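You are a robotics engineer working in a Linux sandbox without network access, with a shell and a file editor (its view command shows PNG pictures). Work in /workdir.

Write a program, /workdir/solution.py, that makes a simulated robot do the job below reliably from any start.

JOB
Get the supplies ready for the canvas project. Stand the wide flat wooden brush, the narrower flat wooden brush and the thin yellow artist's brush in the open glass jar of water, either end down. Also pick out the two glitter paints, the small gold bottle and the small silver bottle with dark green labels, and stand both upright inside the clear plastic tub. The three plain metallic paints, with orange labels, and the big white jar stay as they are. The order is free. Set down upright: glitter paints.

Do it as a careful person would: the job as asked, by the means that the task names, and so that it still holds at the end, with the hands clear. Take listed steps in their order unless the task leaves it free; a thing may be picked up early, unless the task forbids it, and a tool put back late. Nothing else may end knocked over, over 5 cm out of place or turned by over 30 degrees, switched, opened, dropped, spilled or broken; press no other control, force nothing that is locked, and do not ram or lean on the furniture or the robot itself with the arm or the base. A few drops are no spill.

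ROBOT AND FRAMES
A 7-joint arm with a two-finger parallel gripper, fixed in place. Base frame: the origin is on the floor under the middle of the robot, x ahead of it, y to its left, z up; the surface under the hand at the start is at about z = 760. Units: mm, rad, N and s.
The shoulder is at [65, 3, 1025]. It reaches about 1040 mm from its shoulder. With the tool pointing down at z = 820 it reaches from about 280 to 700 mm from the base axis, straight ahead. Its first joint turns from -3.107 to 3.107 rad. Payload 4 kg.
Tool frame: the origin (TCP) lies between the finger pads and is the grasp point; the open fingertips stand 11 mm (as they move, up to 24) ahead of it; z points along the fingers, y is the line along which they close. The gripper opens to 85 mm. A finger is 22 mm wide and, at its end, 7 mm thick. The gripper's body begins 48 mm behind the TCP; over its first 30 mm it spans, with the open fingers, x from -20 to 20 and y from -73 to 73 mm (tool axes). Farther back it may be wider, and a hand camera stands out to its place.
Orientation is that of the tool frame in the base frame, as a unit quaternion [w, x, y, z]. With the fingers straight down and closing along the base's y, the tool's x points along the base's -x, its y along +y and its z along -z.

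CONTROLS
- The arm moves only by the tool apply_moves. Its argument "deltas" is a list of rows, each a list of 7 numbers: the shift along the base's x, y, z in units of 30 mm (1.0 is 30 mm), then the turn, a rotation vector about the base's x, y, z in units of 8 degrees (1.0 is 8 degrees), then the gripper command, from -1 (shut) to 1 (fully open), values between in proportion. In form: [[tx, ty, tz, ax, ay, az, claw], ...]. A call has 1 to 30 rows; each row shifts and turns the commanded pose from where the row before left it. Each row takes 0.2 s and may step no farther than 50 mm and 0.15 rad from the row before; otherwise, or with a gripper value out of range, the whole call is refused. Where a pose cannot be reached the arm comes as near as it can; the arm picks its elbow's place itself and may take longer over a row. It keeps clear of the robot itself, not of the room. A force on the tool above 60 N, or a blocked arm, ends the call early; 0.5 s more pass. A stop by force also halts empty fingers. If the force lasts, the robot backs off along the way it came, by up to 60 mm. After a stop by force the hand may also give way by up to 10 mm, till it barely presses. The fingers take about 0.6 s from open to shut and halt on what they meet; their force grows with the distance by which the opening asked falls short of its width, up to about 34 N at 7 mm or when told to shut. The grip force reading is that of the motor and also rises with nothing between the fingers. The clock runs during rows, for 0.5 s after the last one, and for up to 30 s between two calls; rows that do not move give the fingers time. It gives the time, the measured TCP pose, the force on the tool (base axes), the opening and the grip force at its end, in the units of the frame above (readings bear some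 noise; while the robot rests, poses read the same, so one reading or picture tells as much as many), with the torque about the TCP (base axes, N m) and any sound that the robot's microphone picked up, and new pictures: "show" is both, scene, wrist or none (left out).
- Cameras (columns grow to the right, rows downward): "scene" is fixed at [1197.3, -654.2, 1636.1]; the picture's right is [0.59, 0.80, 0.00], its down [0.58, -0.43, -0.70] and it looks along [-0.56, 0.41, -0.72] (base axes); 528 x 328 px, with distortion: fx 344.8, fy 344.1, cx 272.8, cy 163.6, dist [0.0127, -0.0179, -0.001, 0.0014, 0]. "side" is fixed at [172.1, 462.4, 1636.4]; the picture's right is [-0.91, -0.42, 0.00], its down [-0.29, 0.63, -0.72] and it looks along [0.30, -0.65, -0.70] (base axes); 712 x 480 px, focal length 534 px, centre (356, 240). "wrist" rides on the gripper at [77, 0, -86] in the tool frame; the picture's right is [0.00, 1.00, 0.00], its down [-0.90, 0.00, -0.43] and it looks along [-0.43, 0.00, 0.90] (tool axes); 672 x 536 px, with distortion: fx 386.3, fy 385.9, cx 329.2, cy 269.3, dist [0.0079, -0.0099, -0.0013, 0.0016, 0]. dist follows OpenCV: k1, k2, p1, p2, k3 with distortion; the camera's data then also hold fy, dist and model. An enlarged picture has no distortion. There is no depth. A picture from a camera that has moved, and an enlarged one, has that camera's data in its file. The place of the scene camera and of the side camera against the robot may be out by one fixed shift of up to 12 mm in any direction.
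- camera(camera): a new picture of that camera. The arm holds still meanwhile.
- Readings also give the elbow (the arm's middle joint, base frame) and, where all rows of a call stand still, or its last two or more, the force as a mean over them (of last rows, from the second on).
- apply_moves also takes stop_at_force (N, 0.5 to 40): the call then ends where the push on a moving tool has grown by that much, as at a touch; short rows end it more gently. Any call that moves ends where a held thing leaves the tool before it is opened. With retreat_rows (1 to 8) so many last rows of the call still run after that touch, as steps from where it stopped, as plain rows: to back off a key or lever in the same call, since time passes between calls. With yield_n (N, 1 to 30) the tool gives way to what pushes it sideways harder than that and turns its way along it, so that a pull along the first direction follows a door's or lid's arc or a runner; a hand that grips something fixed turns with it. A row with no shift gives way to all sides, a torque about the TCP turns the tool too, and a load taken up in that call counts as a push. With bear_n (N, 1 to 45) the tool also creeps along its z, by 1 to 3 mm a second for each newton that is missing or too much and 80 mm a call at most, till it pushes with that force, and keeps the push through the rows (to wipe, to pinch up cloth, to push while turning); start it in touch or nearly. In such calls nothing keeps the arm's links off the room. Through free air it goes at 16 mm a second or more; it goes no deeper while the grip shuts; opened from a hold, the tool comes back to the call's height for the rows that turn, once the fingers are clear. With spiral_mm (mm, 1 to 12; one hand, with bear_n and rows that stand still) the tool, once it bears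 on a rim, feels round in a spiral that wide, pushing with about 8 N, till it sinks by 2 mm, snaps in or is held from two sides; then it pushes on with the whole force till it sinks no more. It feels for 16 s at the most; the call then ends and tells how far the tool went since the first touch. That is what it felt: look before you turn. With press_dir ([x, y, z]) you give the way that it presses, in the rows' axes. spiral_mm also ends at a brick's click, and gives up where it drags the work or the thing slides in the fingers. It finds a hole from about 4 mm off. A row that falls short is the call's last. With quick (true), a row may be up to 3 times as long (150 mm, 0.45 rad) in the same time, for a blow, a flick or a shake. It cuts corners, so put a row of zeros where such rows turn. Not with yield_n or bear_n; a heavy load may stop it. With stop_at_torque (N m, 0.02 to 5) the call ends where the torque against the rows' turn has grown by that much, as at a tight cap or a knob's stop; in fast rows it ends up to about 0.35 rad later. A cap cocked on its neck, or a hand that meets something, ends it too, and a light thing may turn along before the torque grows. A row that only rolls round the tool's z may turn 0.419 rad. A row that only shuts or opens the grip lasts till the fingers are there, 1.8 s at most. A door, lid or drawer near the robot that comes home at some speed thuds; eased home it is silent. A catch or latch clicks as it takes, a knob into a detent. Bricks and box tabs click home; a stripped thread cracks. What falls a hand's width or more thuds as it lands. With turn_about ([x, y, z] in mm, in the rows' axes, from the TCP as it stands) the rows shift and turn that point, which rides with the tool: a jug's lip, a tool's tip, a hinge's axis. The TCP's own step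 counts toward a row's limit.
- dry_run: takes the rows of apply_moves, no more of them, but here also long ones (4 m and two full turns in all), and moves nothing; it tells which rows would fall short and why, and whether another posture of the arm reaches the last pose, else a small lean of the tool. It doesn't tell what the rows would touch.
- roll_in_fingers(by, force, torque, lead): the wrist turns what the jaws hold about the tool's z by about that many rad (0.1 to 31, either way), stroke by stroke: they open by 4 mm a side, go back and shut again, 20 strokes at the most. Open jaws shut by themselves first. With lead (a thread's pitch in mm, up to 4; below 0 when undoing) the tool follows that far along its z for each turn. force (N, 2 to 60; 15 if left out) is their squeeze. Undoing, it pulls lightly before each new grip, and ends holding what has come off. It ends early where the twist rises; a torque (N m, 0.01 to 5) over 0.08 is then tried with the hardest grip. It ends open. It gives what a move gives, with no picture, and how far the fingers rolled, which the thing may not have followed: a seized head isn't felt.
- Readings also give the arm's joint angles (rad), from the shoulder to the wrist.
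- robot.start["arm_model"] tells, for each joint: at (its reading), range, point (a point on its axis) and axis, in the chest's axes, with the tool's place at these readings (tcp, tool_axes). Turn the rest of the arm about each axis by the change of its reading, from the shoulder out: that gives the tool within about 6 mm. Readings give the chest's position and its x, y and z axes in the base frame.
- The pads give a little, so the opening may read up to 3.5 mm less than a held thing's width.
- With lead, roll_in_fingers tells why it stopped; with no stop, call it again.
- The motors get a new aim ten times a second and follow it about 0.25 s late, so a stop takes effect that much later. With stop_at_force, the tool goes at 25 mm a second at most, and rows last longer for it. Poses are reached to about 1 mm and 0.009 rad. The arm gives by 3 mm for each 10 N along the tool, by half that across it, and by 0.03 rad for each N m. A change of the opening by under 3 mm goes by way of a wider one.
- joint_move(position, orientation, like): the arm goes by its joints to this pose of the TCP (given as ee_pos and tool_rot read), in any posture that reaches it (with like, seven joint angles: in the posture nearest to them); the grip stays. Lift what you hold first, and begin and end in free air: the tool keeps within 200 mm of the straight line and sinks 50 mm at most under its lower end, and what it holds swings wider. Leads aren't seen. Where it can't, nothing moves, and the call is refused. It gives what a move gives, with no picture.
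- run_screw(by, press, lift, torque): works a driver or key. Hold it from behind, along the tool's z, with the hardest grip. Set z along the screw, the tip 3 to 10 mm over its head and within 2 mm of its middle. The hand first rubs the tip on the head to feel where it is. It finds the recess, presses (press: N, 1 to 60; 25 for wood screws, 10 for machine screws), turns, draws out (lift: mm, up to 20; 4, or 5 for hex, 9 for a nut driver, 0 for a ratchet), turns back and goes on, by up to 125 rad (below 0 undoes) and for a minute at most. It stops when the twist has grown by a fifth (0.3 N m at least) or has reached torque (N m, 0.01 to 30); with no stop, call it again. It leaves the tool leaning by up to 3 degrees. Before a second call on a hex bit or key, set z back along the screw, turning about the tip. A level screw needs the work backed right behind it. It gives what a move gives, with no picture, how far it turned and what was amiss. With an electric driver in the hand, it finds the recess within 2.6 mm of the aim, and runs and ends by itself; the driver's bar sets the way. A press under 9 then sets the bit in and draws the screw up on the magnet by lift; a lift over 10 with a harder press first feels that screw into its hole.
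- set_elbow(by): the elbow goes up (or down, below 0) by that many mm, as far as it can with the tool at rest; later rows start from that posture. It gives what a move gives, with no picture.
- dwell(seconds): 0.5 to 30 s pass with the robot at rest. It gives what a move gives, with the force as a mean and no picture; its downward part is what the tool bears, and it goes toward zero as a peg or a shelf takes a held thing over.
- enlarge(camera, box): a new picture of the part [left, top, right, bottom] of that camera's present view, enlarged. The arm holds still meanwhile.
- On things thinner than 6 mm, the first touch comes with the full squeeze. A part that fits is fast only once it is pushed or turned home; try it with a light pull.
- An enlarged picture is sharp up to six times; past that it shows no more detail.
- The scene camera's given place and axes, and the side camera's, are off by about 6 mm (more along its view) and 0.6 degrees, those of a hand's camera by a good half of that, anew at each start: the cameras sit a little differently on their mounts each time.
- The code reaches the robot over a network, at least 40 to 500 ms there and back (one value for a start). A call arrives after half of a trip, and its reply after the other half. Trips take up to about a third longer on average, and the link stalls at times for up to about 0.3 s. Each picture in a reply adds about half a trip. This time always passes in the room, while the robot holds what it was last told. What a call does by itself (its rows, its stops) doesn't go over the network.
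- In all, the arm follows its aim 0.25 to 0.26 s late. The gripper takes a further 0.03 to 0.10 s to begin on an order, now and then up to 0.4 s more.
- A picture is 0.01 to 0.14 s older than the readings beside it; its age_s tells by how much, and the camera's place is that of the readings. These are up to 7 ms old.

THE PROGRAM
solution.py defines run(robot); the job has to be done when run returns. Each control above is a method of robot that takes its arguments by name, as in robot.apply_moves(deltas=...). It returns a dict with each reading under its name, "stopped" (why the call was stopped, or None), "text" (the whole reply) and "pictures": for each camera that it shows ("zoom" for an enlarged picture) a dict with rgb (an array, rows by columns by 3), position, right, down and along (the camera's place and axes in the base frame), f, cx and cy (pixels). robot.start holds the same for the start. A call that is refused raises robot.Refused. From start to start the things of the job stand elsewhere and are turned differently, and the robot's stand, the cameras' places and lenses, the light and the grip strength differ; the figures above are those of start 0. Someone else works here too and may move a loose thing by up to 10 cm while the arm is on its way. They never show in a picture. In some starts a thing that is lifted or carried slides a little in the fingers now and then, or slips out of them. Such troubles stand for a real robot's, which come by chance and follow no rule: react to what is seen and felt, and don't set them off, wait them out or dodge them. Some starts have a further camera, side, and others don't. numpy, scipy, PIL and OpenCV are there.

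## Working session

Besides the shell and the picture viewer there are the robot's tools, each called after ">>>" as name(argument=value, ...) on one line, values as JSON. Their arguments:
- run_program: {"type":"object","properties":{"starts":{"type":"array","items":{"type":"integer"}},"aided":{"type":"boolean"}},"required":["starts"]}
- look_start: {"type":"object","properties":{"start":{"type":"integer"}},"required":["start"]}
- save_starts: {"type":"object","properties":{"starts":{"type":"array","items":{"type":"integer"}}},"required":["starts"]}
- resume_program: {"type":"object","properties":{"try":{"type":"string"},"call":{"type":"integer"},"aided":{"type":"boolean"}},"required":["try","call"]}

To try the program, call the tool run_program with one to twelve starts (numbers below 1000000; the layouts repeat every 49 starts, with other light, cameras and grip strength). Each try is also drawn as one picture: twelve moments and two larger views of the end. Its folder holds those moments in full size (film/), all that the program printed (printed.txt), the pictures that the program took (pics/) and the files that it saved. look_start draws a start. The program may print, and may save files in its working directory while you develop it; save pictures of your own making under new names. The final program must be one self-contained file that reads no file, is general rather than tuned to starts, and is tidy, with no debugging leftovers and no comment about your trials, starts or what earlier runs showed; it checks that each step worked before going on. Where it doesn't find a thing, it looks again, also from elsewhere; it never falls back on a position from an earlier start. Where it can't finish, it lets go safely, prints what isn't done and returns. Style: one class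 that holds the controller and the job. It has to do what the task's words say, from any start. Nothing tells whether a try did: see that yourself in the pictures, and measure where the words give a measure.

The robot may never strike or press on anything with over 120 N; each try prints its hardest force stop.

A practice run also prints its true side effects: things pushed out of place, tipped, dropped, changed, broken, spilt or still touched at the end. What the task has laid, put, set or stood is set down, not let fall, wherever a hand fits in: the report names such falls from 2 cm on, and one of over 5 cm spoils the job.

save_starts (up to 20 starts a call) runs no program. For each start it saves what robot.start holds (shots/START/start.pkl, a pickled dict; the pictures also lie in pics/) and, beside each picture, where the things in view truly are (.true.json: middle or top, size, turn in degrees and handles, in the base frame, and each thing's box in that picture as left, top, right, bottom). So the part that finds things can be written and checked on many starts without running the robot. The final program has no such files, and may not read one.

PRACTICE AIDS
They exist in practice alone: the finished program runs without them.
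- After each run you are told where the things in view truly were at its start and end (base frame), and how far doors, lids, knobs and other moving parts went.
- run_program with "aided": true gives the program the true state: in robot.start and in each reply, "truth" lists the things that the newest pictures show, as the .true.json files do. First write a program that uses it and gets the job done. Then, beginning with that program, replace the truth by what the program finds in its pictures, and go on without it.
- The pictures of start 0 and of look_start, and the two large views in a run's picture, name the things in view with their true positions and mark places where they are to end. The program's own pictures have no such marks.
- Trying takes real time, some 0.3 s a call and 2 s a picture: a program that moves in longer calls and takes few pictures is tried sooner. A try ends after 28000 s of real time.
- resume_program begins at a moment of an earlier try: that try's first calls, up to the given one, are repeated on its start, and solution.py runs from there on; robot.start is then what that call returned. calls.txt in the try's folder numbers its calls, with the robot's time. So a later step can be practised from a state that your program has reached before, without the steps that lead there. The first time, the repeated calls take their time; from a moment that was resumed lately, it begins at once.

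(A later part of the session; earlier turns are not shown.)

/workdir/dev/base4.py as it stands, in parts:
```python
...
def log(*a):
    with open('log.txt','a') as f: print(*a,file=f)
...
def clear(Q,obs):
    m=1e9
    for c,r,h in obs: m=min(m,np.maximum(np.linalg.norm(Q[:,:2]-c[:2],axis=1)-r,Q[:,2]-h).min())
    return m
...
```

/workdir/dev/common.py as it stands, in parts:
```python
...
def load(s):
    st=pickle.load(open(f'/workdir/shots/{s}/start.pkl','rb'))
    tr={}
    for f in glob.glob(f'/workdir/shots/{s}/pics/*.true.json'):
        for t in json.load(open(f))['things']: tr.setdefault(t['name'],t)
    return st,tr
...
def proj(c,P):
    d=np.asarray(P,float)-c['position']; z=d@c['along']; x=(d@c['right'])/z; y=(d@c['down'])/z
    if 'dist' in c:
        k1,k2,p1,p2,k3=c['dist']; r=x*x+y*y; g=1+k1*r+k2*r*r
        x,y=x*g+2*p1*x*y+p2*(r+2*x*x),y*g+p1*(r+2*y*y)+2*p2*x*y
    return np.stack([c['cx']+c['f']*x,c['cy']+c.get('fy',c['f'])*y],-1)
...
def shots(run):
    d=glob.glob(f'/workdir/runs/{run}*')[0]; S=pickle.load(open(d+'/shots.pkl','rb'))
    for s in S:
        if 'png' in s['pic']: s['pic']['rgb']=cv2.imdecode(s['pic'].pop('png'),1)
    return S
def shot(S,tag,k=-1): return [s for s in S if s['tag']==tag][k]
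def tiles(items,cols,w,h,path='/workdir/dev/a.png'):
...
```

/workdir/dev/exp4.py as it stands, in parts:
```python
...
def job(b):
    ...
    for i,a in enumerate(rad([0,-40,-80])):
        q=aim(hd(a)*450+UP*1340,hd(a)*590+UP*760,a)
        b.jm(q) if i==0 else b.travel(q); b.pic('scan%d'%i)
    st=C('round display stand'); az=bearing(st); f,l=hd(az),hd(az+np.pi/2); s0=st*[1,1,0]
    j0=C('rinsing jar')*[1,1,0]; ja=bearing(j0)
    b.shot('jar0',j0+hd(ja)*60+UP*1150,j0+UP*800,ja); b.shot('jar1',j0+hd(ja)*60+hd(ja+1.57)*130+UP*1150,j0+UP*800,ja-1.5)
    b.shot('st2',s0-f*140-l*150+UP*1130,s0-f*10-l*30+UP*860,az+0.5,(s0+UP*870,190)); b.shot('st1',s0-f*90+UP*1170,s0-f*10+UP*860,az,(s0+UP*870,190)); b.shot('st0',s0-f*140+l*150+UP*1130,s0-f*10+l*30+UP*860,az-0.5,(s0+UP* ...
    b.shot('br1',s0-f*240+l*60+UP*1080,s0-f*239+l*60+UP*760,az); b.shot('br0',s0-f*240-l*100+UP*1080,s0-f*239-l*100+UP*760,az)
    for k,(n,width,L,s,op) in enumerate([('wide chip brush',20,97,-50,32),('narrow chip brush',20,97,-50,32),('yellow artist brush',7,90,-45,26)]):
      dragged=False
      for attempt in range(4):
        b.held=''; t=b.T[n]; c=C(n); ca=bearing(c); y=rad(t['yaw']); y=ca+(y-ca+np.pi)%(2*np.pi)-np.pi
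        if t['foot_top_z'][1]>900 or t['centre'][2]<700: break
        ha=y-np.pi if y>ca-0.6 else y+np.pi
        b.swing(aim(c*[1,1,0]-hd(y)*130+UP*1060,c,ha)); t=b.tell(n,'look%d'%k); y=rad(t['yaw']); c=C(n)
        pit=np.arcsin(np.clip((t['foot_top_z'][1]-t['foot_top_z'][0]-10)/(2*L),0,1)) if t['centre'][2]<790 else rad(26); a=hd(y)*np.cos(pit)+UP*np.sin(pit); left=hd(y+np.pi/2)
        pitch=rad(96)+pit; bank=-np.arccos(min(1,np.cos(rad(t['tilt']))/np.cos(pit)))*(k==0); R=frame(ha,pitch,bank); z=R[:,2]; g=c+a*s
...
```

```bash
cd /workdir/dev; cat > vt.py <<'E'
from common import *
from scipy.spatial.transform import Rotation as Rot
CAL=pickle.load(open('/workdir/dev/cal.pkl','rb')); RUNS=sorted(CAL)
UP=np.array([0,0,1.])
def unit(v): return v/np.linalg.norm(v,axis=-1,keepdims=True)
def hd(a): a=np.asarray(a,float); return np.stack([np.cos(a),np.sin(a),0*a],-1)
def view(s,x):
    c=s['pic']; A=np.column_stack([c['right'],c['down'],c['along']]); rgb=c['rgb']
    K=np.array([[c['f'],0,c['cx']],[0,c.get('fy',c['f']),c['cy']],[0,0,1]])
    if 'dist' in c: rgb=cv2.undistort(rgb,K,np.array(c['dist']))
    if s['tag'].endswith('_zoom'):
        A0=s['R']@np.array([[0,-np.cos(.4433),-np.sin(.4433)],[1,0,0],[0,-np.sin(.4433),np.cos(.4433)]])
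    else: A0=A
    eye=c['position']+A0@x[:3]; A=A0@Rot.from_rotvec(x[3:]/500).as_matrix()@A0.T@A
    return dict(rgb=rgb,eye=eye,M=K@A.T,T=s['T'],tag=s['tag'],s=s,f=c['f'])
_c={}
def views(run):
    if run not in _c:
        _c.clear(); _c[run]=[view(s,CAL[run]) for s in shots(run) if 'scene' not in s['tag'] and 'side' not in s['tag']]
    return _c[run]
def V(run,tag,k=0): return [v for v in views(run) if v['tag']==tag][k]
def px(v,P):
    h=(P-v['eye'])@v['M'].T; return h[...,:2]/h[...,2:]
def samp(img,u):
    m=u.reshape(-1,2).astype(np.float32); n=len(m); m=np.pad(m,((0,-n%1024),(0,0))).reshape(-1,1024,2)
    o=cv2.remap(img,m,None,cv2.INTER_LINEAR); return o.reshape(m.shape[0]*1024,-1)[:n].reshape(u.shape[:-1]+img.shape[2:])
def edges(rgb,s1=0.8,eps=2.0):
    g=cv2.GaussianBlur(rgb.astype(np.float32),None,s1); z=cv2.Sobel(g,-1,1,0,scale=1/8)+1j*cv2.Sobel(g,-1,0,1,scale=1/8)
    e=(z*z).mean(2); t=(abs(z)**2).mean(2).astype(np.float32); e=e/np.sqrt((t+eps**2)*(cv2.GaussianBlur(t,None,2.5)+eps**2))
    return np.dstack([e.real,e.imag]).astype(np.float32)
def escore(v,P,T,E=None):
    if E is None:
        if 'E' not in v: v['E']=edges(v['rgb'])
        E=v['E']
    u=px(v,P); t=px(v,P+T)-u; t=t[...,0]+1j*t[...,1]; n=-(t*t)/(abs(t)**2+1e-9); e=samp(E,u)
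    return e[...,0]*n.real+e[...,1]*n.imag
def ring(r,z,n=48):
    a=np.arange(n)*2*np.pi/n; return r*hd(a)+UP*z,hd(a+np.pi/2)
E
cat > t_rz.py <<'E'
from vt import *
jobs={'rinsing jar':(['scan0','scan1','jar0','jar1'],(25,55),(750,890)),'clear mixing tub':(['st0','st1','st2'],(35,80),(815,900)),'round display stand':(['scan0','st0','st1','st2'],(130,185),(750,845)),'base paint jar':(['st0','st1','st2'],(30,65),(900,970)),'gold glitter paint bottle':(['st0','st1','st2'],(5,25),(810,935))}
acc={}
for run in RUNS:
    for n,(tags,rr,zz) in jobs.items():
        R=np.arange(*rr,0.5); Z=np.arange(*zz,1.0); a=np.arange(64)*2*np.pi/64
        for t in tags:
            v=V(run,t); c=np.array(v['T'][n]['centre'])*[1,1,0]; u=px(v,c+UP*850)
            if not(60<u[0]<612 and 20<u[1]<400): continue
            P=c+R[None,:,None,None]*hd(a)+Z[:,None,None,None]*UP
            acc.setdefault(n,[]).append(escore(v,P,hd(a+np.pi/2)).mean(-1))
from scipy.ndimage import maximum_filter
it=[]
for n,(tags,rr,zz) in jobs.items():
    m=np.mean(acc[n],0); sd=np.std(acc[n],0); pk=np.argwhere((m==maximum_filter(m,(7,5)))&(m>0.25*m.max())); pk=sorted(pk,key=lambda p:-m[tuple(p)])[:9]
    print(n,len(acc[n]),[(rr[0]+p[1]*0.5,zz[0]+int(p[0]),round(float(m[tuple(p)]),2),round(float(sd[tuple(p)]),2)) for p in map(lambda p:[int(i) for i in p],pk)])
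    it.append((n[:12],cv2.resize(m[::-1]*300,None,fx=2,fy=4,interpolation=cv2.INTER_NEAREST)))
tiles(it,5,240,560)
E
python3 t_rz.py
```

```text
Traceback (most recent call last):
  File "/workdir/dev/t_rz.py", line 8, in <module>
    v=V(run,t); c=np.array(v['T'][n]['centre'])*[1,1,0]; u=px(v,c+UP*850)
                           ~~~~~~^^^
KeyError: 'base paint jar'
```

View /workdir/dev/a.png

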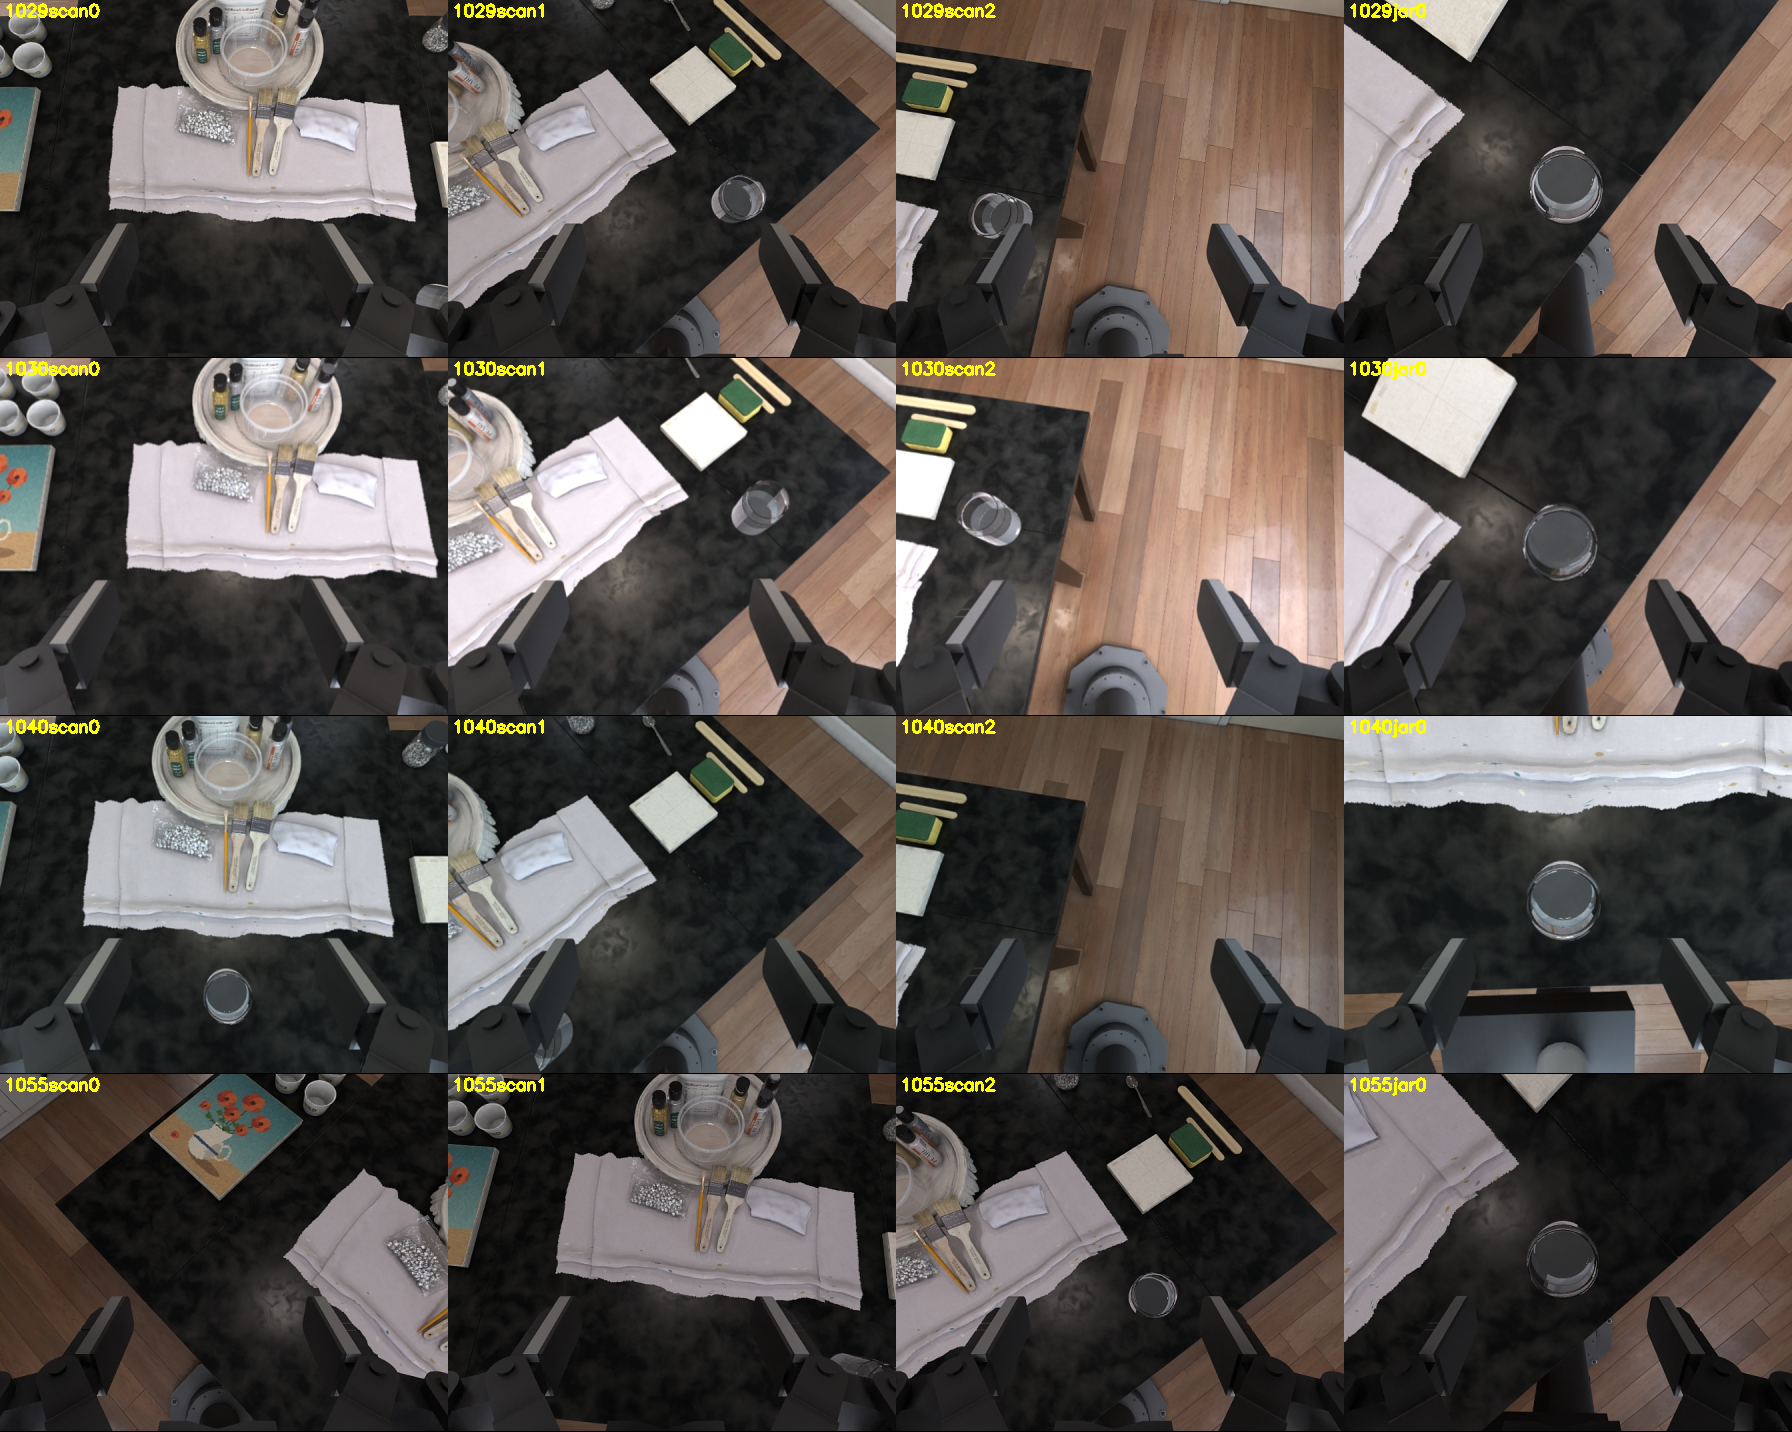

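```bash
cd /workdir/dev; python3 - <<'E'
s=open('common.py').read()
s=s.replace("    return S\ndef shot","    for a,b in zip(S[-2::-1],S[:0:-1]): a['T']={**b['T'],**a['T']}\n    return S\ndef shot")
open('common.py','w').write(s)
E
python3 t_rz.py
```

```text
rinsing jar 25 [(43.0, 850, 0.77, 0.13), (39.0, 873, 0.73, 0.16), (44.5, 770, 0.69, 0.14), (38.0, 858, 0.66, 0.15), (36.5, 866, 0.64, 0.12), (37.0, 829, 0.61, 0.12), (42.5, 817, 0.61, 0.12), (40.5, 785, 0.5, 0.2), (45.5, 832, 0.46, 0.25)]
clear mixing tub 30 [(61.0, 874, 0.84, 0.23), (64.5, 886, 0.78, 0.23), (69.5, 886, 0.77, 0.17), (65.0, 875, 0.7, 0.15), (54.0, 827, 0.69, 0.21), (67.5, 866, 0.67, 0.14), (49.0, 823, 0.66, 0.24), (52.0, 817, 0.61, 0.14), (48.5, 835, 0.6, 0.14)]
round display stand 39 [(173.5, 825, 0.66, 0.14), (154.0, 827, 0.48, 0.14), (152.0, 817, 0.39, 0.08), (150.0, 820, 0.38, 0.09), (175.0, 793, 0.31, 0.08), (161.5, 842, 0.3, 0.07), (156.5, 811, 0.3, 0.07), (156.0, 841, 0.29, 0.09), (175.5, 804, 0.29, 0.08)]
base paint jar 30 [(47.0, 951, 0.96, 0.17), (48.0, 932, 0.5, 0.08), (48.0, 939, 0.44, 0.08), (52.0, 937, 0.43, 0.07), (57.5, 944, 0.37, 0.23), (61.5, 921, 0.32, 0.09), (61.0, 934, 0.3, 0.06), (63.0, 940, 0.28, 0.15), (58.0, 916, 0.28, 0.05)]
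gold glitter paint bottle 30 [(13.5, 922, 0.5, 0.29), (12.5, 899, 0.37, 0.1), (17.0, 820, 0.35, 0.15), (17.5, 894, 0.28, 0.13), (21.5, 825, 0.2, 0.11), (10.0, 810, 0.18, 0.21), (20.5, 907, 0.18, 0.14), (17.5, 872, 0.18, 0.12), (17.0, 860, 0.16, 0.15)]
```

```bash
cd /workdir/dev; cat > t_hand.py <<'E'
from vt import *
def tipahead(w): return np.interp(w,[0,20,40,60,85],[24,23.5,22,18.5,11])
def blocks(w):
    t=tipahead(w); h=w/2
    return [((-11,11),(h,h+7.5),(t,t-38)), ((-13,13),(h+5,h+19),(t-22,t-45)), ((-19,19),(h+3,h+26),(t-32,t-60)), ((-14,14),(h+20,h*.5+52),(t-42,-60))]
it=[]
for run,tag in [('012_start1029','br0'),('012_start1029','near0'),('012_start1042','predrag'),('012_start1034','lifted0'),('012_start1040','bnear0'),('012_start1034','lifted2')]:
    v=V(run,tag); s=v['s']; im=(255*(v['rgb']/255)**0.5).astype(np.uint8)
    for sg in (1,-1):
        for X,Y,Z in blocks(s['w']):
            Q=np.array([(x,sg*y,z) for x in X for y in Y for z in Z]); u=px(v,s['p']+Q@s['R'].T)
            cv2.polylines(im,[cv2.convexHull(np.int32(u.round()))],True,(255,0,0) if sg>0 else (0,255,0),1)
    it.append((tag,im[250:]))
tiles(it,2,806,344)
E
python3 t_hand.py && echo ok
```

```text
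ok
```

View /workdir/dev/a.png

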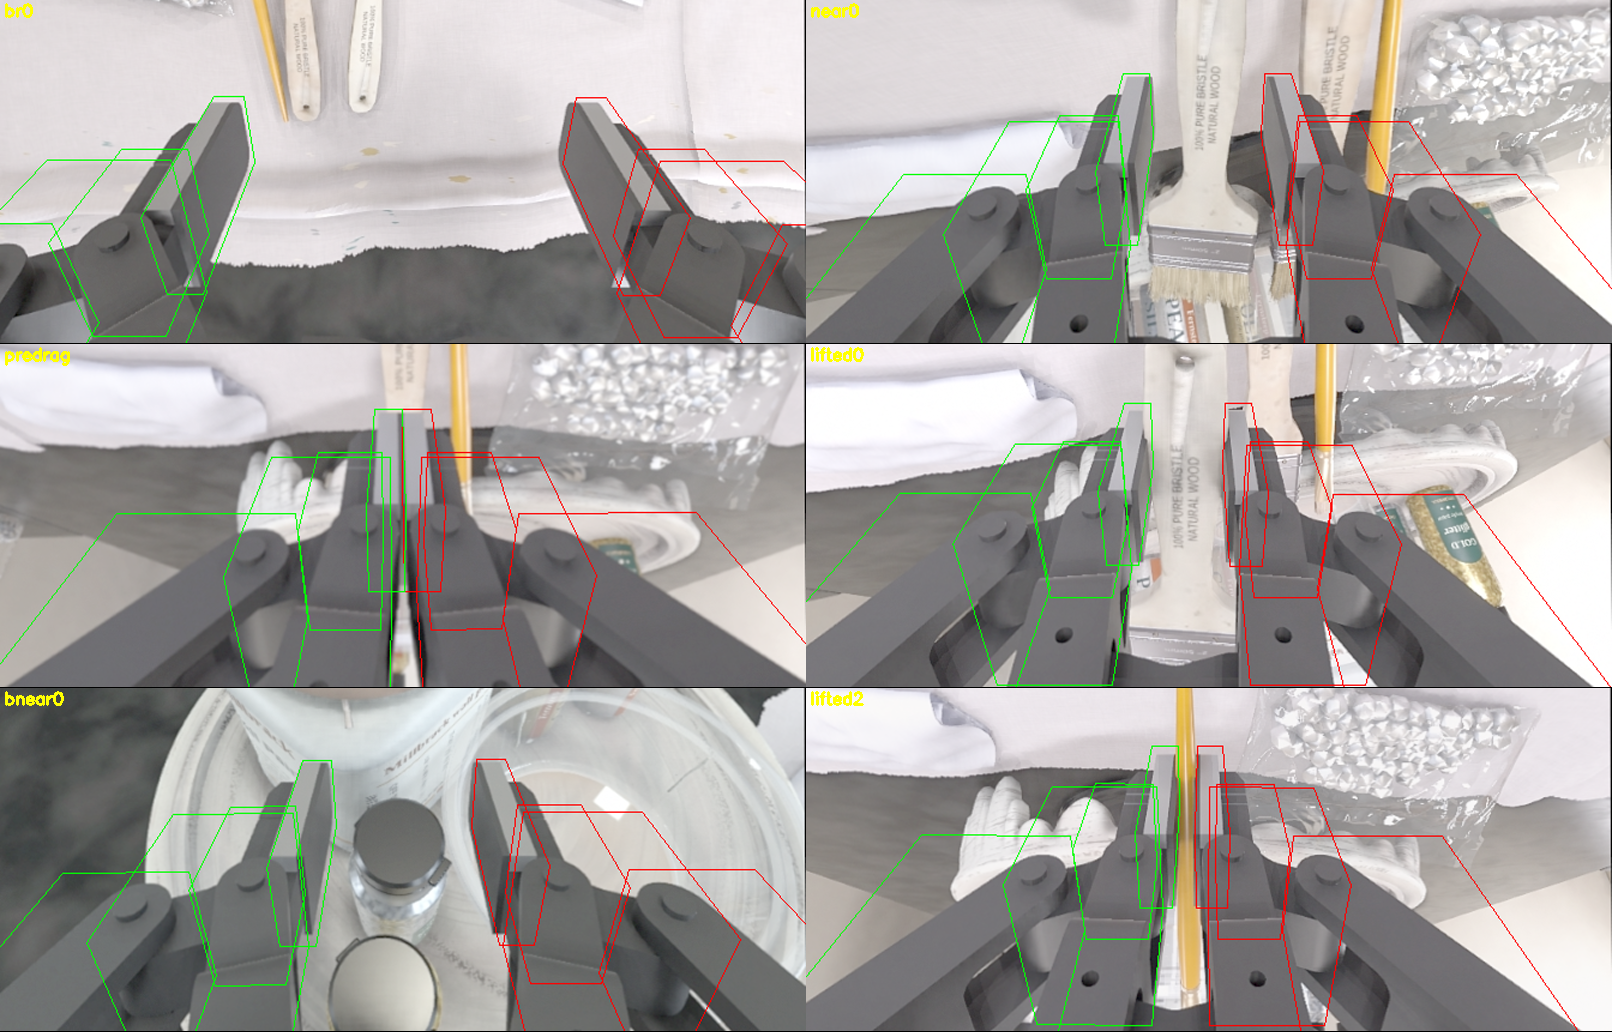

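```bash
cd /workdir/dev; cat >> vt.py <<'E'
def bframe(yaw,pit,bank):
    a=hd(yaw)*np.cos(pit)+UP*np.sin(pit); l=hd(yaw+np.pi/2); n=np.cross(a,l)
    return a,l*np.cos(bank)+n*np.sin(bank)
E
cat > t_br.py <<'E'
from vt import *
it=[]
for n,pit,bank in [('wide chip brush',26,14),('narrow chip brush',26,3),('yellow artist brush',26,0)]:
    ims=[]
    for run in RUNS:
      for tag in ('look0','br0'):
        v=V(run,tag); t=v['T'][n]; a,l=bframe(np.radians(t['yaw']),np.radians(pit),np.radians(bank))
        S=np.arange(-105,105,1/7); W=np.arange(30,-30,-1/7)
        P=np.array(t['centre'])+S[None,:,None]*a+W[:,None,None]*l
        ims.append(samp(v['rgb'],px(v,P)).astype(float))
    im=np.mean(ims,0).astype(np.uint8)
    for s in range(-100,101,10):
        cv2.putText(im,str(s),(int((s+105)*7)-10,12),0,0.4,(255,0,0),1)
        for w in range(-25,26,5): cv2.circle(im,(int((s+105)*7),int((30-w)*7)),1,(0,0,255) if w else (255,0,0),-1)
    it.append((n,im))
tiles(it,1,1470,420)
E
python3 t_br.py && echo ok
```

```text
ok
```

View /workdir/dev/a.png

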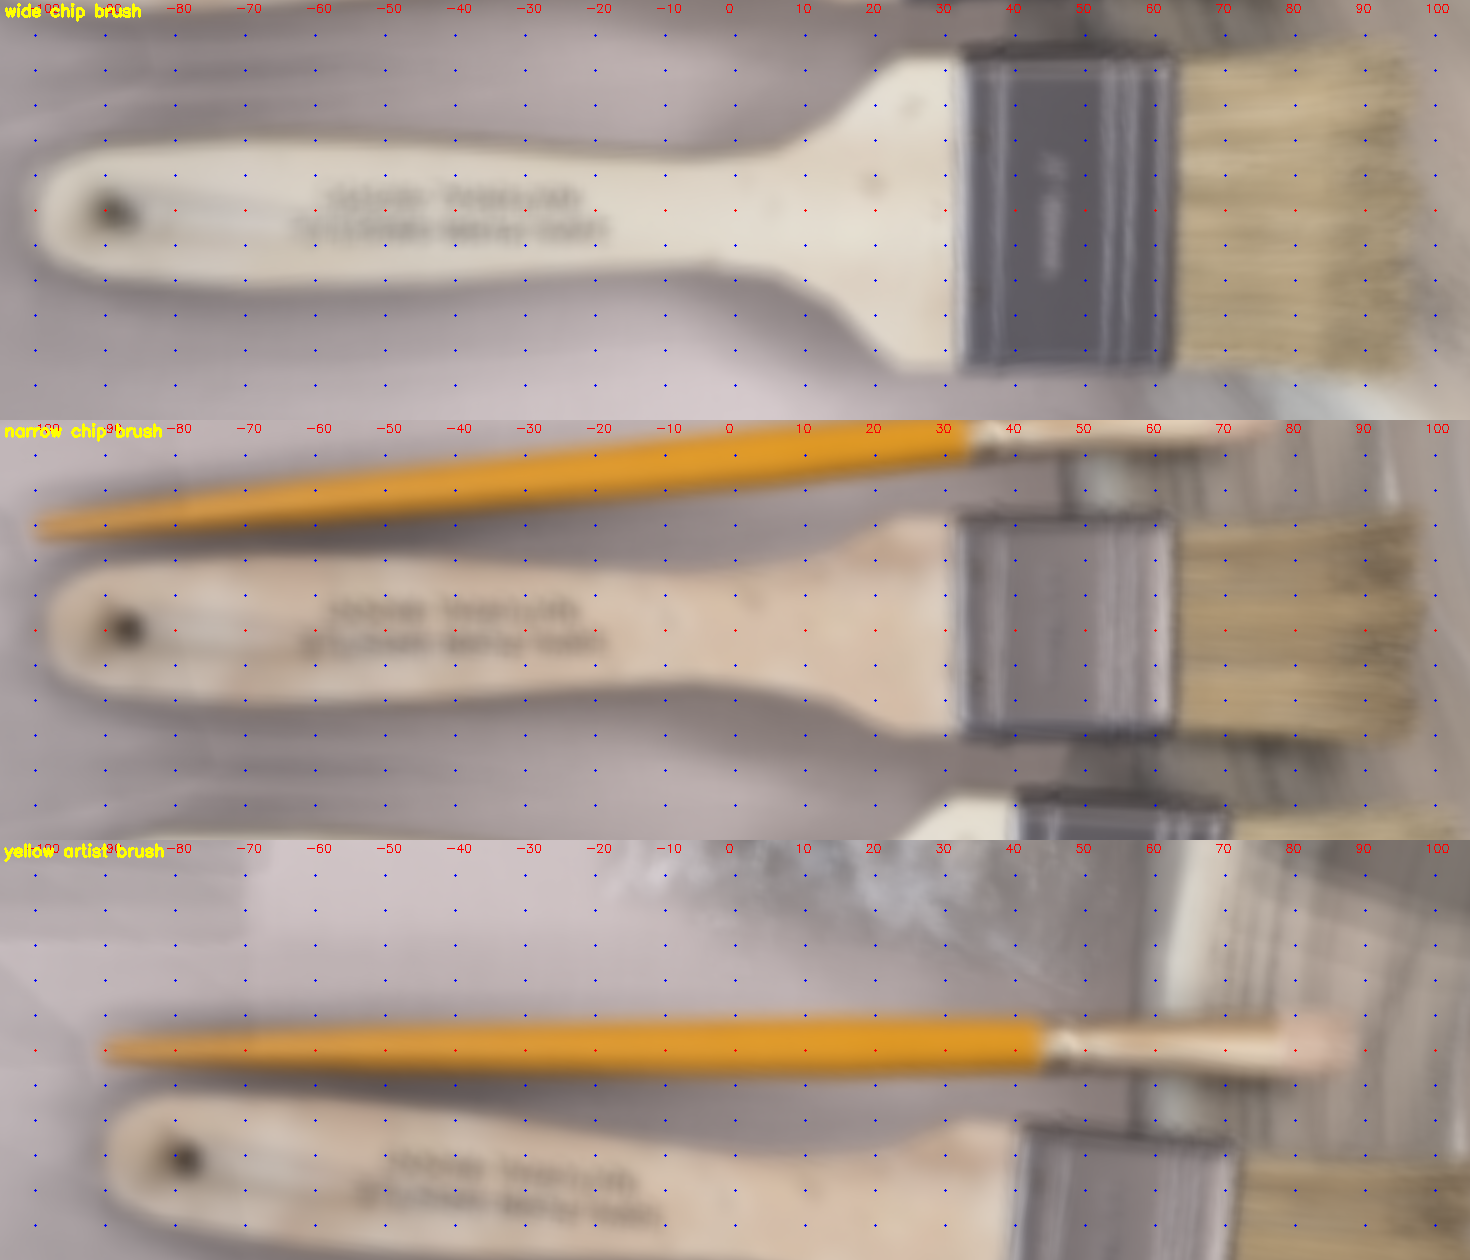

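```bash
cd /workdir/dev
cat > vision.py <<'E'
"""Stand three brushes in the water jar and the two glitter paints in the clear tub."""
import itertools
from types import SimpleNamespace

import cv2
import numpy as np
from scipy.optimize import least_squares
from scipy.spatial.transform import Rotation

rad = np.radians
UP = np.array([0.0, 0.0, 1.0])
TABLE, STAND_FLOOR, TUB_FLOOR = 760.0, 821.0, 825.0
SEEN, WOOD, BRISTLE, ORANGE, BLACK = range(5)


# ---------------------------------------------------------------- geometry
# A pose is [x, y, z, heading, pitch, bank]; a positive pitch points down.

def unit(v):
    return v / np.linalg.norm(v, axis=-1, keepdims=True)


def level(heading):
    return np.stack([np.cos(heading), np.sin(heading), np.zeros_like(heading)], -1)


def bearing(v):
    return np.arctan2(v[..., 1], v[..., 0])


def apart(a, b):
    return np.hypot(a[..., 0] - b[..., 0], a[..., 1] - b[..., 1])


def make_pose(place, heading=0.0, pitch=-np.pi / 2, bank=0.0):
    return np.array([*place, heading, pitch, bank], float)


def body_axes(pose):
    """Rows: along the thing, across it to the left, and out of its face."""
    heading, pitch, bank = pose[..., 3], pose[..., 4, None], pose[..., 5, None]
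    along = level(heading) * np.cos(pitch) - UP * np.sin(pitch)
    left = level(heading + np.pi / 2)
    left = left * np.cos(bank) + np.cross(along, left) * np.sin(bank)
    return np.stack([along, left, np.cross(along, left)], -2)


def finger_tip(width):
    return np.interp(width, [0, 20, 40, 60, 85], [24, 23.5, 22, 18.5, 11])


def finger_blocks(width):
    """Boxes (x, y and z ranges, tool frame) that make up the finger on the +y side."""
    tip, y = finger_tip(width), width / 2
    return [((-11, 11), (y, y + 7), (tip - 38, tip)),
            ((-7, 7), (y + 7, y + 13), (tip - 38, tip - 12)),
            ((-19, 19), (y + 4, y + 19), (tip - 66, tip - 38)),
            ((-13, 13), (y + 19, y + 34), (tip - 66, tip - 37)),
            ((-13, 13), (y + 30, y / 2 + 55), (-75, tip - 52))]


# ---------------------------------------------------------------- shapes
# A shape holds edge points with their tangents, and spots with weights on the colour cues.
# A round shape always turns its z axis to the camera.

def stroke(corners, count):
    corners = np.array(corners, float)
    run = np.r_[0, np.cumsum(np.linalg.norm(np.diff(corners, axis=0), axis=1))]
    at = (np.arange(count) + 0.5) / count * run[-1]
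    trace = lambda s: np.column_stack([np.interp(s, run, c) for c in corners.T])
    return trace(at), trace(at + 0.5) - trace(at - 0.5)


def arc(height, radius, count, span=180, middle=0):
    angles = rad(middle + np.linspace(-span, span, 91))
    return stroke([(height, radius * np.sin(a), radius * np.cos(a)) for a in angles], count)


def flanks(profile, count):
    return [stroke([(s, side * w, 0) for s, w in profile], count) for side in (1, -1)]


def patch(cue, weight, *ranges):
    spots = np.array(list(itertools.product(*ranges)), float)
    return spots, np.tile(np.eye(5)[cue] * weight / len(spots), (len(spots), 1))


def make_shape(strokes, patches=(), is_round=True, **facts):
    edges, tangents = map(np.concatenate, zip(*strokes))
    spots, weights = map(np.concatenate, zip(*patches or [patch(SEEN, 0, [0], [0], [0])]))
    return SimpleNamespace(edges=edges, tangents=tangents, spots=spots, weights=weights,
                           is_round=is_round, **facts)


def chip_brush(name, head):
    """A flat brush whose head is 2 * head wide. Its origin is where the hand takes it."""
    handle = [(-48, 0), (-47.5, 2.5), (-46, 5.5), (-42, 8.2), (-35, 9.8), (-15, 10.8), (5, 10.3),
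              (25, 8.8), (45, 7.8), (55, 8.8), (63, 5.5 + 0.31 * head), (73, head - 0.6), (81, head - 0.4)]
    top = [(81, head), (112, head), (146, head + 0.7)]
    bands = [stroke([(s, -head, 3), (s, head, 3)], 8) for s in (81, 112)]
    across = np.linspace(-head + 3, head - 3, 4)
    patches = [patch(WOOD, 0.4, np.linspace(-30, 70, 9), [-5, 5], [3]),
               patch(WOOD, -0.25, [90, 103], across, [3]),
               patch(BRISTLE, 0.35, [120, 136], across, [3]),
               patch(BRISTLE, -0.2, [120, 136], [-head - 4, head + 4], [0]),
               patch(WOOD, -0.15, [10, 30, 50], [-13.5, 13.5], [0])]
    return make_shape(flanks(handle, 30) + flanks(top, 14) + bands, patches, False,
                      name=name, profile=np.array(handle + top[1:]), length=146, grip=21.0)


def artist_brush():
    handle = [(-45, 1.6), (-5, 3.0), (45, 3.9), (89, 3.9)]
    top = [(92, 3.6), (133, 4.0)]
    patches = [patch(ORANGE, 0.8, np.linspace(-40, 86, 22), [0], [1.5]),
               patch(ORANGE, -0.3, np.linspace(-30, 80, 8), [-7, 7], [0]),
               patch(ORANGE, -0.2, [-53, -48, 92, 97], [0], [0])]
    strokes = flanks(handle, 24) + flanks(top, 6) + [stroke([(89, -3, 2), (89, 3, 2)], 3)]
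    return make_shape(strokes, patches, name="yellow brush", profile=np.array(handle + top),
                      length=135, grip=5.7)


WIDE, NARROW, YELLOW = chip_brush("wide brush", 22.8), chip_brush("narrow brush", 16.0), artist_brush()
STAND = make_shape([arc(4, 173.5, 72), arc(6, 154, 24)])
JAR = make_shape([arc(113, 39, 32), arc(90, 43, 24), arc(57, 42.5, 20), arc(10, 44.5, 20)])
TUB = make_shape([arc(65, 69.5, 32), arc(65, 64.5, 32), arc(53, 61, 24), arc(6, 54, 16), arc(2, 49, 16)])
BIG_JAR = make_shape([arc(130, 47, 48), arc(111, 48, 12, 70)], [patch(WOOD, 0.3, [130], [-25, 0, 25], [-25, 0, 25])])
BOTTLE = make_shape([arc(100, 13.7, 20), arc(79, 13.5, 6, 60), arc(0, 17, 6, 60)]
                    + flanks([(81, 14), (98, 14)], 3) + flanks([(5, 17.5), (70, 17.5)], 8),
                    [patch(BLACK, 0.6, [84, 89, 94], [-6, 0, 6], [13]),
                     patch(BLACK, -0.6, [56, 63, 70], [-7, 0, 7], [16.5])])


# ---------------------------------------------------------------- pictures

def project(view, points):
    seen = (points - view.eye) @ view.matrix.T
    return seen[..., :2] / np.maximum(seen[..., 2:], 1)


def sample(image, pixels):
    flat = pixels.reshape(-1, 2).astype(np.float32)
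    sheet = np.pad(flat, ((0, -len(flat) % 1024), (0, 0))).reshape(-1, 1024, 2)
    values = cv2.remap(image, sheet, None, cv2.INTER_LINEAR).reshape(len(sheet) * 1024, -1)
    return values[:len(flat)].reshape(pixels.shape[:-1] + image.shape[2:])


def ramp(value, low, high):
    return np.clip((value - low) / (high - low), 0, 1)


def colour_cues(rgb, white, seen):
    """Maps from 0 to 1 of how much each pixel looks like each material."""
    colour = cv2.GaussianBlur(rgb, None, 1.0) / white
    red, green, blue = colour.transpose(2, 0, 1)
    warmth = np.log((red + green + 0.1) / (2 * blue + 0.1))
    orange = ramp(warmth, 0.55, 0.85) * ramp(red, 0.15, 0.3)
    lit = ramp(red, 0.15, 0.3) * (1 - orange)
    cues = [np.ones_like(red), ramp(warmth, 0.02, 0.09) * lit, ramp(warmth, 0.14, 0.26) * lit,
            orange, 1 - ramp(colour.max(2), 0.2, 0.32)]
    return (np.dstack(cues) * seen[..., None]).astype(np.float32)


def edge_map(view, blur):
    """Each pixel's edge direction as a double angle, nearly independent of contrast."""
    blur = 0.8 * 1.5 ** max(0, round(np.log(blur / 0.8) / np.log(1.5)))
    if blur not in view.edge_maps:
        smooth = cv2.GaussianBlur(view.rgb, None, blur)
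        slope = (cv2.Sobel(smooth, -1, 1, 0) + 1j * cv2.Sobel(smooth, -1, 0, 1)) * np.float32(blur / 8)
        power = (abs(slope) ** 2).mean(2) + 2.5
        edges = (slope ** 2).mean(2) / np.sqrt(power * cv2.GaussianBlur(power, None, 3 * blur))
        view.edge_maps[blur] = np.dstack([edges.real, edges.imag, np.ones_like(power)]) * view.cues[..., :1]
    return view.edge_maps[blur]


def match(shape, poses, views, blur=0.8):
    """How well the views show the shape at each pose; blur is the tolerance in mm."""
    flat = poses.reshape(-1, 6).astype(np.float32)
    if len(flat) > 4000:
        parts = np.array_split(flat, len(flat) // 2000)
        return np.concatenate([match(shape, p, views, blur) for p in parts]).reshape(poses.shape[:-1])
    axes, origin = body_axes(flat).astype(np.float32), flat[:, None, :3]
    edge = shown = colour = spotted = 0
    for view in views:
        if shape.is_round:
            left = unit(np.cross(view.eye - flat[:, :3], axes[:, 0]) + 1e-6)
            axes = np.stack([axes[:, 0], left, np.cross(axes[:, 0], left)], 1)
        points = origin + shape.edges @ axes
        pixels = project(view, points)
        way = project(view, points + shape.tangents @ axes) - pixels
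        way = way[..., 0] + 1j * way[..., 1]
        way = way ** 2 / (abs(way) ** 2 + 1e-9)
        scale = view.focal / np.median(np.linalg.norm(points[:, 0] - view.eye, axis=1))
        found = sample(edge_map(view, blur * scale), pixels)
        edge = edge - (found[..., 0] * way.real + found[..., 1] * way.imag).mean(1)
        shown = shown + found[..., 2].mean(1)
        cues = sample(view.cues, project(view, origin + shape.spots @ axes))
        colour = colour + (cues * shape.weights).sum((1, 2))
        spotted = spotted + cues[..., SEEN].mean(1)
    return (edge / np.maximum(shown, 0.7) + colour / np.maximum(spotted, 0.7)).reshape(poses.shape[:-1])


def grid(centre, reach, step):
    """Copies of a pose all over a level disc."""
    line = np.arange(-(reach // step), reach // step + 1) * step
    offsets = np.array([(x, y, 0, 0, 0, 0) for x in line for y in line if np.hypot(x, y) <= reach])
    return centre + offsets


def peaks(poses, scores, count, spacing):
    chosen = []
    for i in np.argsort(-scores)[:3000]:
        if all(apart(poses[i], poses[j]) > spacing or np.cos(poses[i, 3] - poses[j, 3]) < 0.9 for j in chosen):
            chosen.append(i)
            if len(chosen) == count:
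                break
    return poses[chosen]


def climb(score, poses, spread, rounds=20):
    """Move each pose to the nearest top of score(poses, blur); the best comes first."""
    rng = np.random.default_rng(0)
    spread = np.array(spread, float)
    for shrink in np.geomspace(1, 0.08, rounds):
        steps = rng.normal(size=(12 * np.count_nonzero(spread), 6)) * spread * shrink
        steps[0] = 0
        trials = poses[:, None] + steps
        scores = score(trials, max(0.7, 2.2 * shrink))
        poses = trials[np.arange(len(poses)), scores.argmax(1)]
    order = np.argsort(-scores.max(1))
    return poses[order], scores.max(1)[order]


def locate(shape, views, starts, count=4, spacing=15, spread=(3, 3, 0, 0, 0, 0), rounds=12):
    score = lambda poses, blur: match(shape, poses, views, blur)
    return climb(score, peaks(starts, score(starts, 2.2), count, spacing), spread, rounds)
E
cat > vt2.py <<'E'
from common import *
from vision import *
import time,sys
CAL=pickle.load(open('/workdir/dev/cal.pkl','rb')); RUNS=sorted(CAL)
def mkview(s,x,white):
    c=s['pic']; A=np.column_stack([c['right'],c['down'],c['along']]); rgb=c['rgb']
    K=np.array([[c['f'],0,c['cx']],[0,c.get('fy',c['f']),c['cy']],[0,0,1]])
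    if 'dist' in c: rgb=cv2.undistort(rgb,K,np.array(c['dist']))
    A0=s['R']@np.array([[0,-np.cos(.4433),-np.sin(.4433)],[1,0,0],[0,-np.sin(.4433),np.cos(.4433)]])
    eye=c['position']+A0@x[:3]; A=A0@Rotation.from_rotvec(x[3:]/500).as_matrix()@A0.T@A
    v=SimpleNamespace(rgb=rgb.astype(np.float32),eye=eye,matrix=K@A.T,focal=c['f'],edge_maps={},T=s['T'],tag=s['tag'],s=s)
    seen=np.zeros(rgb.shape[:2],np.uint8); seen[3:-3,3:-3]=1
    for side in (1,-1):
        for b in finger_blocks(s['w']):
            Q=np.array(list(itertools.product(*b)))*[1,side,1]
            hull=cv2.convexHull(np.int32(project(v,s['p']+Q@s['R'].T).round())); cv2.fillConvexPoly(seen,hull,0); cv2.polylines(seen,[hull],True,0,5)
    v.cues=colour_cues(v.rgb,white,seen); return v
def whiteof(rgb):
    p=rgb.reshape(-1,3).astype(np.float32); g=p.mean(1); top=np.percentile(g,97)
    p=p[(g>0.7*top)&(p.max(1)<253)&(p.max(1)-p.min(1)<0.3*g)]
    return np.median(p,0)
_c={}
def V(run,tag,k=0):
    if run not in _c:
        _c.clear(); S=shots(run); _c[run]=(S,whiteof(shot(S,'br0')['pic']['rgb']))
    S,w=_c[run]; L=[s for s in S if s['tag']==tag]
    return mkview(L[k],CAL[run],w) if L else None
def tr(v,n): return np.array(v.T[n]['centre'])
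def draw(v,shape,pose,im=None,col=(255,0,0)):
    im=v.rgb.astype(np.uint8).copy() if im is None else im
    ax=body_axes(pose)
    if shape.is_round:
        l=unit(np.cross(v.eye-pose[:3],ax[0])); ax=np.stack([ax[0],l,np.cross(ax[0],l)])
    for u in project(v,pose[:3]+shape.edges@ax): cv2.circle(im,tuple(np.int32(u.round()).tolist()),1,col,-1)
    return im
E
cat > t_round.py <<'E'
from vt2 import *
def show(n,res,t): 
    P,s=res; o=[k for k in range(len(P)) if apart(P[k],P[0])>25]
    return '%s %s %.2f/%.2f'%(n,(P[0,:2]-t[:2]).round(1),s[0],s[o[0]] if o else 0)
for run in RUNS:
    sc=[V(run,'scan%d'%i) for i in range(3)]; v=sc[0]; t=time.time(); out=[run[4:]]
    G=grid(make_pose([0,0,821]),1100,8); G=G[(np.hypot(G[:,0],G[:,1])>650)&(G[:,0]>0)]
    out.append(show('stand',locate(STAND,sc,G),tr(v,'round display stand'))); t1=time.time()
    G=grid(make_pose([0,0,760]),780,6); G=G[(np.hypot(G[:,0],G[:,1])>220)&(G[:,0]>-200)]
    out.append(show('jar',locate(JAR,sc,G,8),tr(v,'rinsing jar'))); t2=time.time()
    j=tr(v,'rinsing jar'); out.append(show('jar0',locate(JAR,[V(run,'jar0')],grid(make_pose([j[0]+31,j[1]+17,760]),130,4)),j))
    st=[V(run,'st%d'%i) for i in range(3)]; c=tr(v,'round display stand'); G=grid(make_pose([c[0],c[1],821]),150,4)
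    out.append(show('tub',locate(TUB,st,G),tr(v,'clear mixing tub'))); out.append(show('big',locate(BIG_JAR,st,G),tr(v,'base paint jar')))
    print(*out,round(t1-t,1),round(t2-t1,1),_c[run][1] if 0 else '')
E
python3 t_round.py
```

```text
start1032 stand [-0.2 -0.7] 0.99/0.48 jar [ 0.5 -1.4] 0.74/0.37 jar0 [ 0.3 -0.7] 0.80/0.19 tub [-0.2 -0.9] 1.05/0.00 big [-0.4 -1.2] 1.41/0.00 2.2 3.6 
start1029 stand [0.3 2.2] 0.92/0.40 jar [-0.1  2.1] 0.78/0.34 jar0 [0.9 0.8] 0.89/0.13 tub [0.6 1.9] 1.13/0.00 big [0.5 1.6] 1.39/0.00 2.8 3.9 
start1034 stand [0.2 0.5] 0.99/0.40 jar [ 1.8 -0.2] 0.79/0.25 jar0 [ 1.  -0.1] 0.86/0.18 tub [ 0.5 -0.1] 1.12/0.00 big [ 1.  -0.4] 1.40/0.00 2.5 3.5 
start1035 stand [1.8 0.8] 1.04/0.41 jar [ 3.1 -0.8] 0.71/0.34 jar0 [ 1.  -0.3] 0.74/0.16 tub [1.3 0.7] 1.13/0.00 big [0.9 0.3] 1.44/0.00 2.4 3.7 
start1040 stand [1.2 1.1] 1.04/0.47 jar [ 1.3 -0.2] 0.84/0.37 jar0 [2.  0.8] 0.92/0.00 tub [1.4 0.9] 1.10/0.00 big [1.1 0.6] 1.40/0.00 2.4 3.8 
start1042 stand [-1.1  0.6] 0.90/0.44 jar [ 0.8 -1.2] 0.70/0.39 jar0 [-1.2 -1. ] 0.75/0.18 tub [-1.2  0.2] 1.10/0.00 big [-0.5 -0. ] 1.36/0.00 2.1 3.7 
start1045 stand [-0.  -0.8] 1.02/0.00 jar [-0.4 -0.9] 0.74/0.36 jar0 [-0.6 -0.2] 0.74/0.18 tub [-0.3 -0.7] 1.09/0.00 big [-0.6 -1.5] 1.41/0.00 1.7 2.5 
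start1051 stand [-0.3  0.4] 0.96/0.42 jar [-0.  -0.7] 0.81/0.38 jar0 [-0.1 -1.4] 0.74/0.18 tub [-0.4  0.1] 1.13/0.00 big [-0.4 -0.2] 1.48/0.00 2.5 3.1 
start1055 stand [1.4 0.8] 1.06/0.37 jar [0.7 1.2] 0.91/0.32 jar0 [0.6 0.6] 0.90/0.18 tub [0.1 1.3] 1.10/0.00 big [0.1 0.8] 1.43/0.00 2.2 3.1 
start1057 stand [-0.1  2.3] 1.11/0.46 jar [0.8 0.4] 0.81/0.28 jar0 [0.6 0.8] 0.83/0.16 tub [-0.3  1.7] 1.13/0.00 big [-0.3  1.5] 1.37/0.00 1.6 2.5 
```

```bash
cd /workdir/dev; cat > t_bot.py <<'E'
from vt2 import *
NM=['gold glitter paint bottle','silver glitter paint bottle','gold paint bottle','pearl paint bottle','silver paint bottle']
for run in RUNS:
    st=[V(run,'st%d'%i) for i in range(3)]; v=st[0]; c=tr(v,'round display stand'); t=time.time()
    Y=Rotation.from_rotvec(UP*np.radians(v.T['round display stand']['yaw']+90)).as_matrix()
    T=[tr(v,n) for n in NM[:2]]+[c+Y@o for o in ([7,-56,0],[-18,-102,0],[26,-119,0])]
    P,s=locate(BOTTLE,st,grid(make_pose([c[0],c[1],821]),160,4),10,20)
    out=[]
    for p,k in zip(P,s):
        d=[apart(p,q) for q in T]; i=int(np.argmin(d)); out.append('%d:%.1f,%.2f'%(i,d[i],k) if d[i]<25 else 'x%.2f'%k)
    print(run[9:],*out,round(time.time()-t,1))
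    out=[]
    for k in (0,1):
      for tag in ('bpre','bnear'):
        v=V(run,tag+str(k)); g=V(run,'bgripped%d'%k); n=g.s['held']; c=tr(v,n)
        P,s=locate(BOTTLE,[v],grid(make_pose([c[0]+3,c[1]-2,821]),14,2),2,6); out.append('%s %.2f'%((P[0,:2]-c[:2]).round(1),s[0]))
    print('     ',*out)
E
python3 t_bot.py
```

```text
1032 3:1.3,1.06 4:1.5,1.00 2:1.5,0.96 1:1.2,0.89 0:0.6,0.87 x0.50 x0.46 x0.46 x0.44 x0.33 1.3
      [-0.4 -0.9] 0.90 [ 9.7 -5.6] 0.92 [7.9 1.2] 0.52 [7.7 1.2] 0.61
1029 3:1.7,1.16 2:1.5,1.10 0:2.0,1.01 4:1.4,0.96 1:2.0,0.96 x0.56 x0.47 x0.47 x0.43 x0.39 1.3
      [1.3 1.6] 0.96 [1.3 1.5] 0.98 [5.3 1.6] 0.66 [-0.6  1.3] 0.87
1034 3:0.4,1.17 0:0.5,0.99 4:0.9,0.99 2:0.9,0.98 1:0.8,0.90 x0.55 x0.48 x0.44 x0.35 x0.32 1.4
      [ 1.9 -0.7] 0.98 [1. 0.] 0.89 [-0.7  0.2] 0.72 [-0.7  0.3] 0.92
1035 3:1.1,1.16 2:1.1,1.03 0:1.4,1.00 1:1.5,0.88 4:1.2,0.83 x0.57 x0.46 x0.43 x0.42 x0.34 1.4
      [ 2.2 -0.2] 1.02 [ 2.9 -0.8] 1.08 [0.6 1.2] 0.83 [-0.7  0.5] 0.96
1040 3:1.0,1.14 4:1.2,1.02 2:1.1,1.01 0:1.6,0.94 1:1.8,0.93 x0.54 x0.46 x0.44 x0.41 x0.36 1.1
      [1.9 0.1] 0.95 [2.1 0.1] 0.89 [5.4 1.4] 0.71 [1.2 1.4] 0.90
1042 3:1.9,0.95 2:1.5,0.82 0:1.3,0.78 4:1.3,0.76 1:0.8,0.75 x0.43 x0.38 x0.33 x0.31 x0.28 0.9
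      [-0.3  0.3] 0.86 [-0.5  0.3] 0.83 [2.8 0.5] 0.71 [-2.1 -0.2] 0.69
1045 3:1.4,1.09 4:1.5,1.06 1:0.9,1.05 0:0.9,1.04 2:1.3,0.95 0:13.7,0.52 x0.50 x0.47 x0.45 x0.32 0.9
      [ 0.2 -1.4] 0.93 [ 0.2 -1.4] 0.98 [ 7.8 -0.8] 0.54 [-0.7 -0.2] 0.99
1051 3:0.9,1.13 1:0.4,1.08 0:0.2,1.07 2:0.8,1.03 4:0.6,0.96 x0.54 x0.45 x0.44 x0.43 x0.38 1.0
      [-0.5 -0.1] 0.97 [-0.4 -0.3] 1.06 [ 4. -0.] 0.64 [-1.6 -0.5] 1.00
1055 3:0.9,1.19 2:0.8,1.07 0:1.3,1.07 1:1.3,1.00 4:0.6,0.95 x0.55 x0.50 x0.41 x0.41 1:20.5,0.38 1.0
      [ 0.6 -0.3] 0.93 [ 0.6 -1.2] 1.00 [-2.9 -7.9] 0.45 [2.3 1.9] 0.75
1057 3:1.6,1.14 4:1.3,1.07 2:1.3,1.05 0:1.5,1.01 1:1.6,0.98 x0.57 x0.47 x0.43 x0.39 x0.37 1.0
      [1.6 0.3] 0.98 [0.5 1.1] 0.98 [4.2 1.7] 0.65 [-1.7  0.8] 0.97
```

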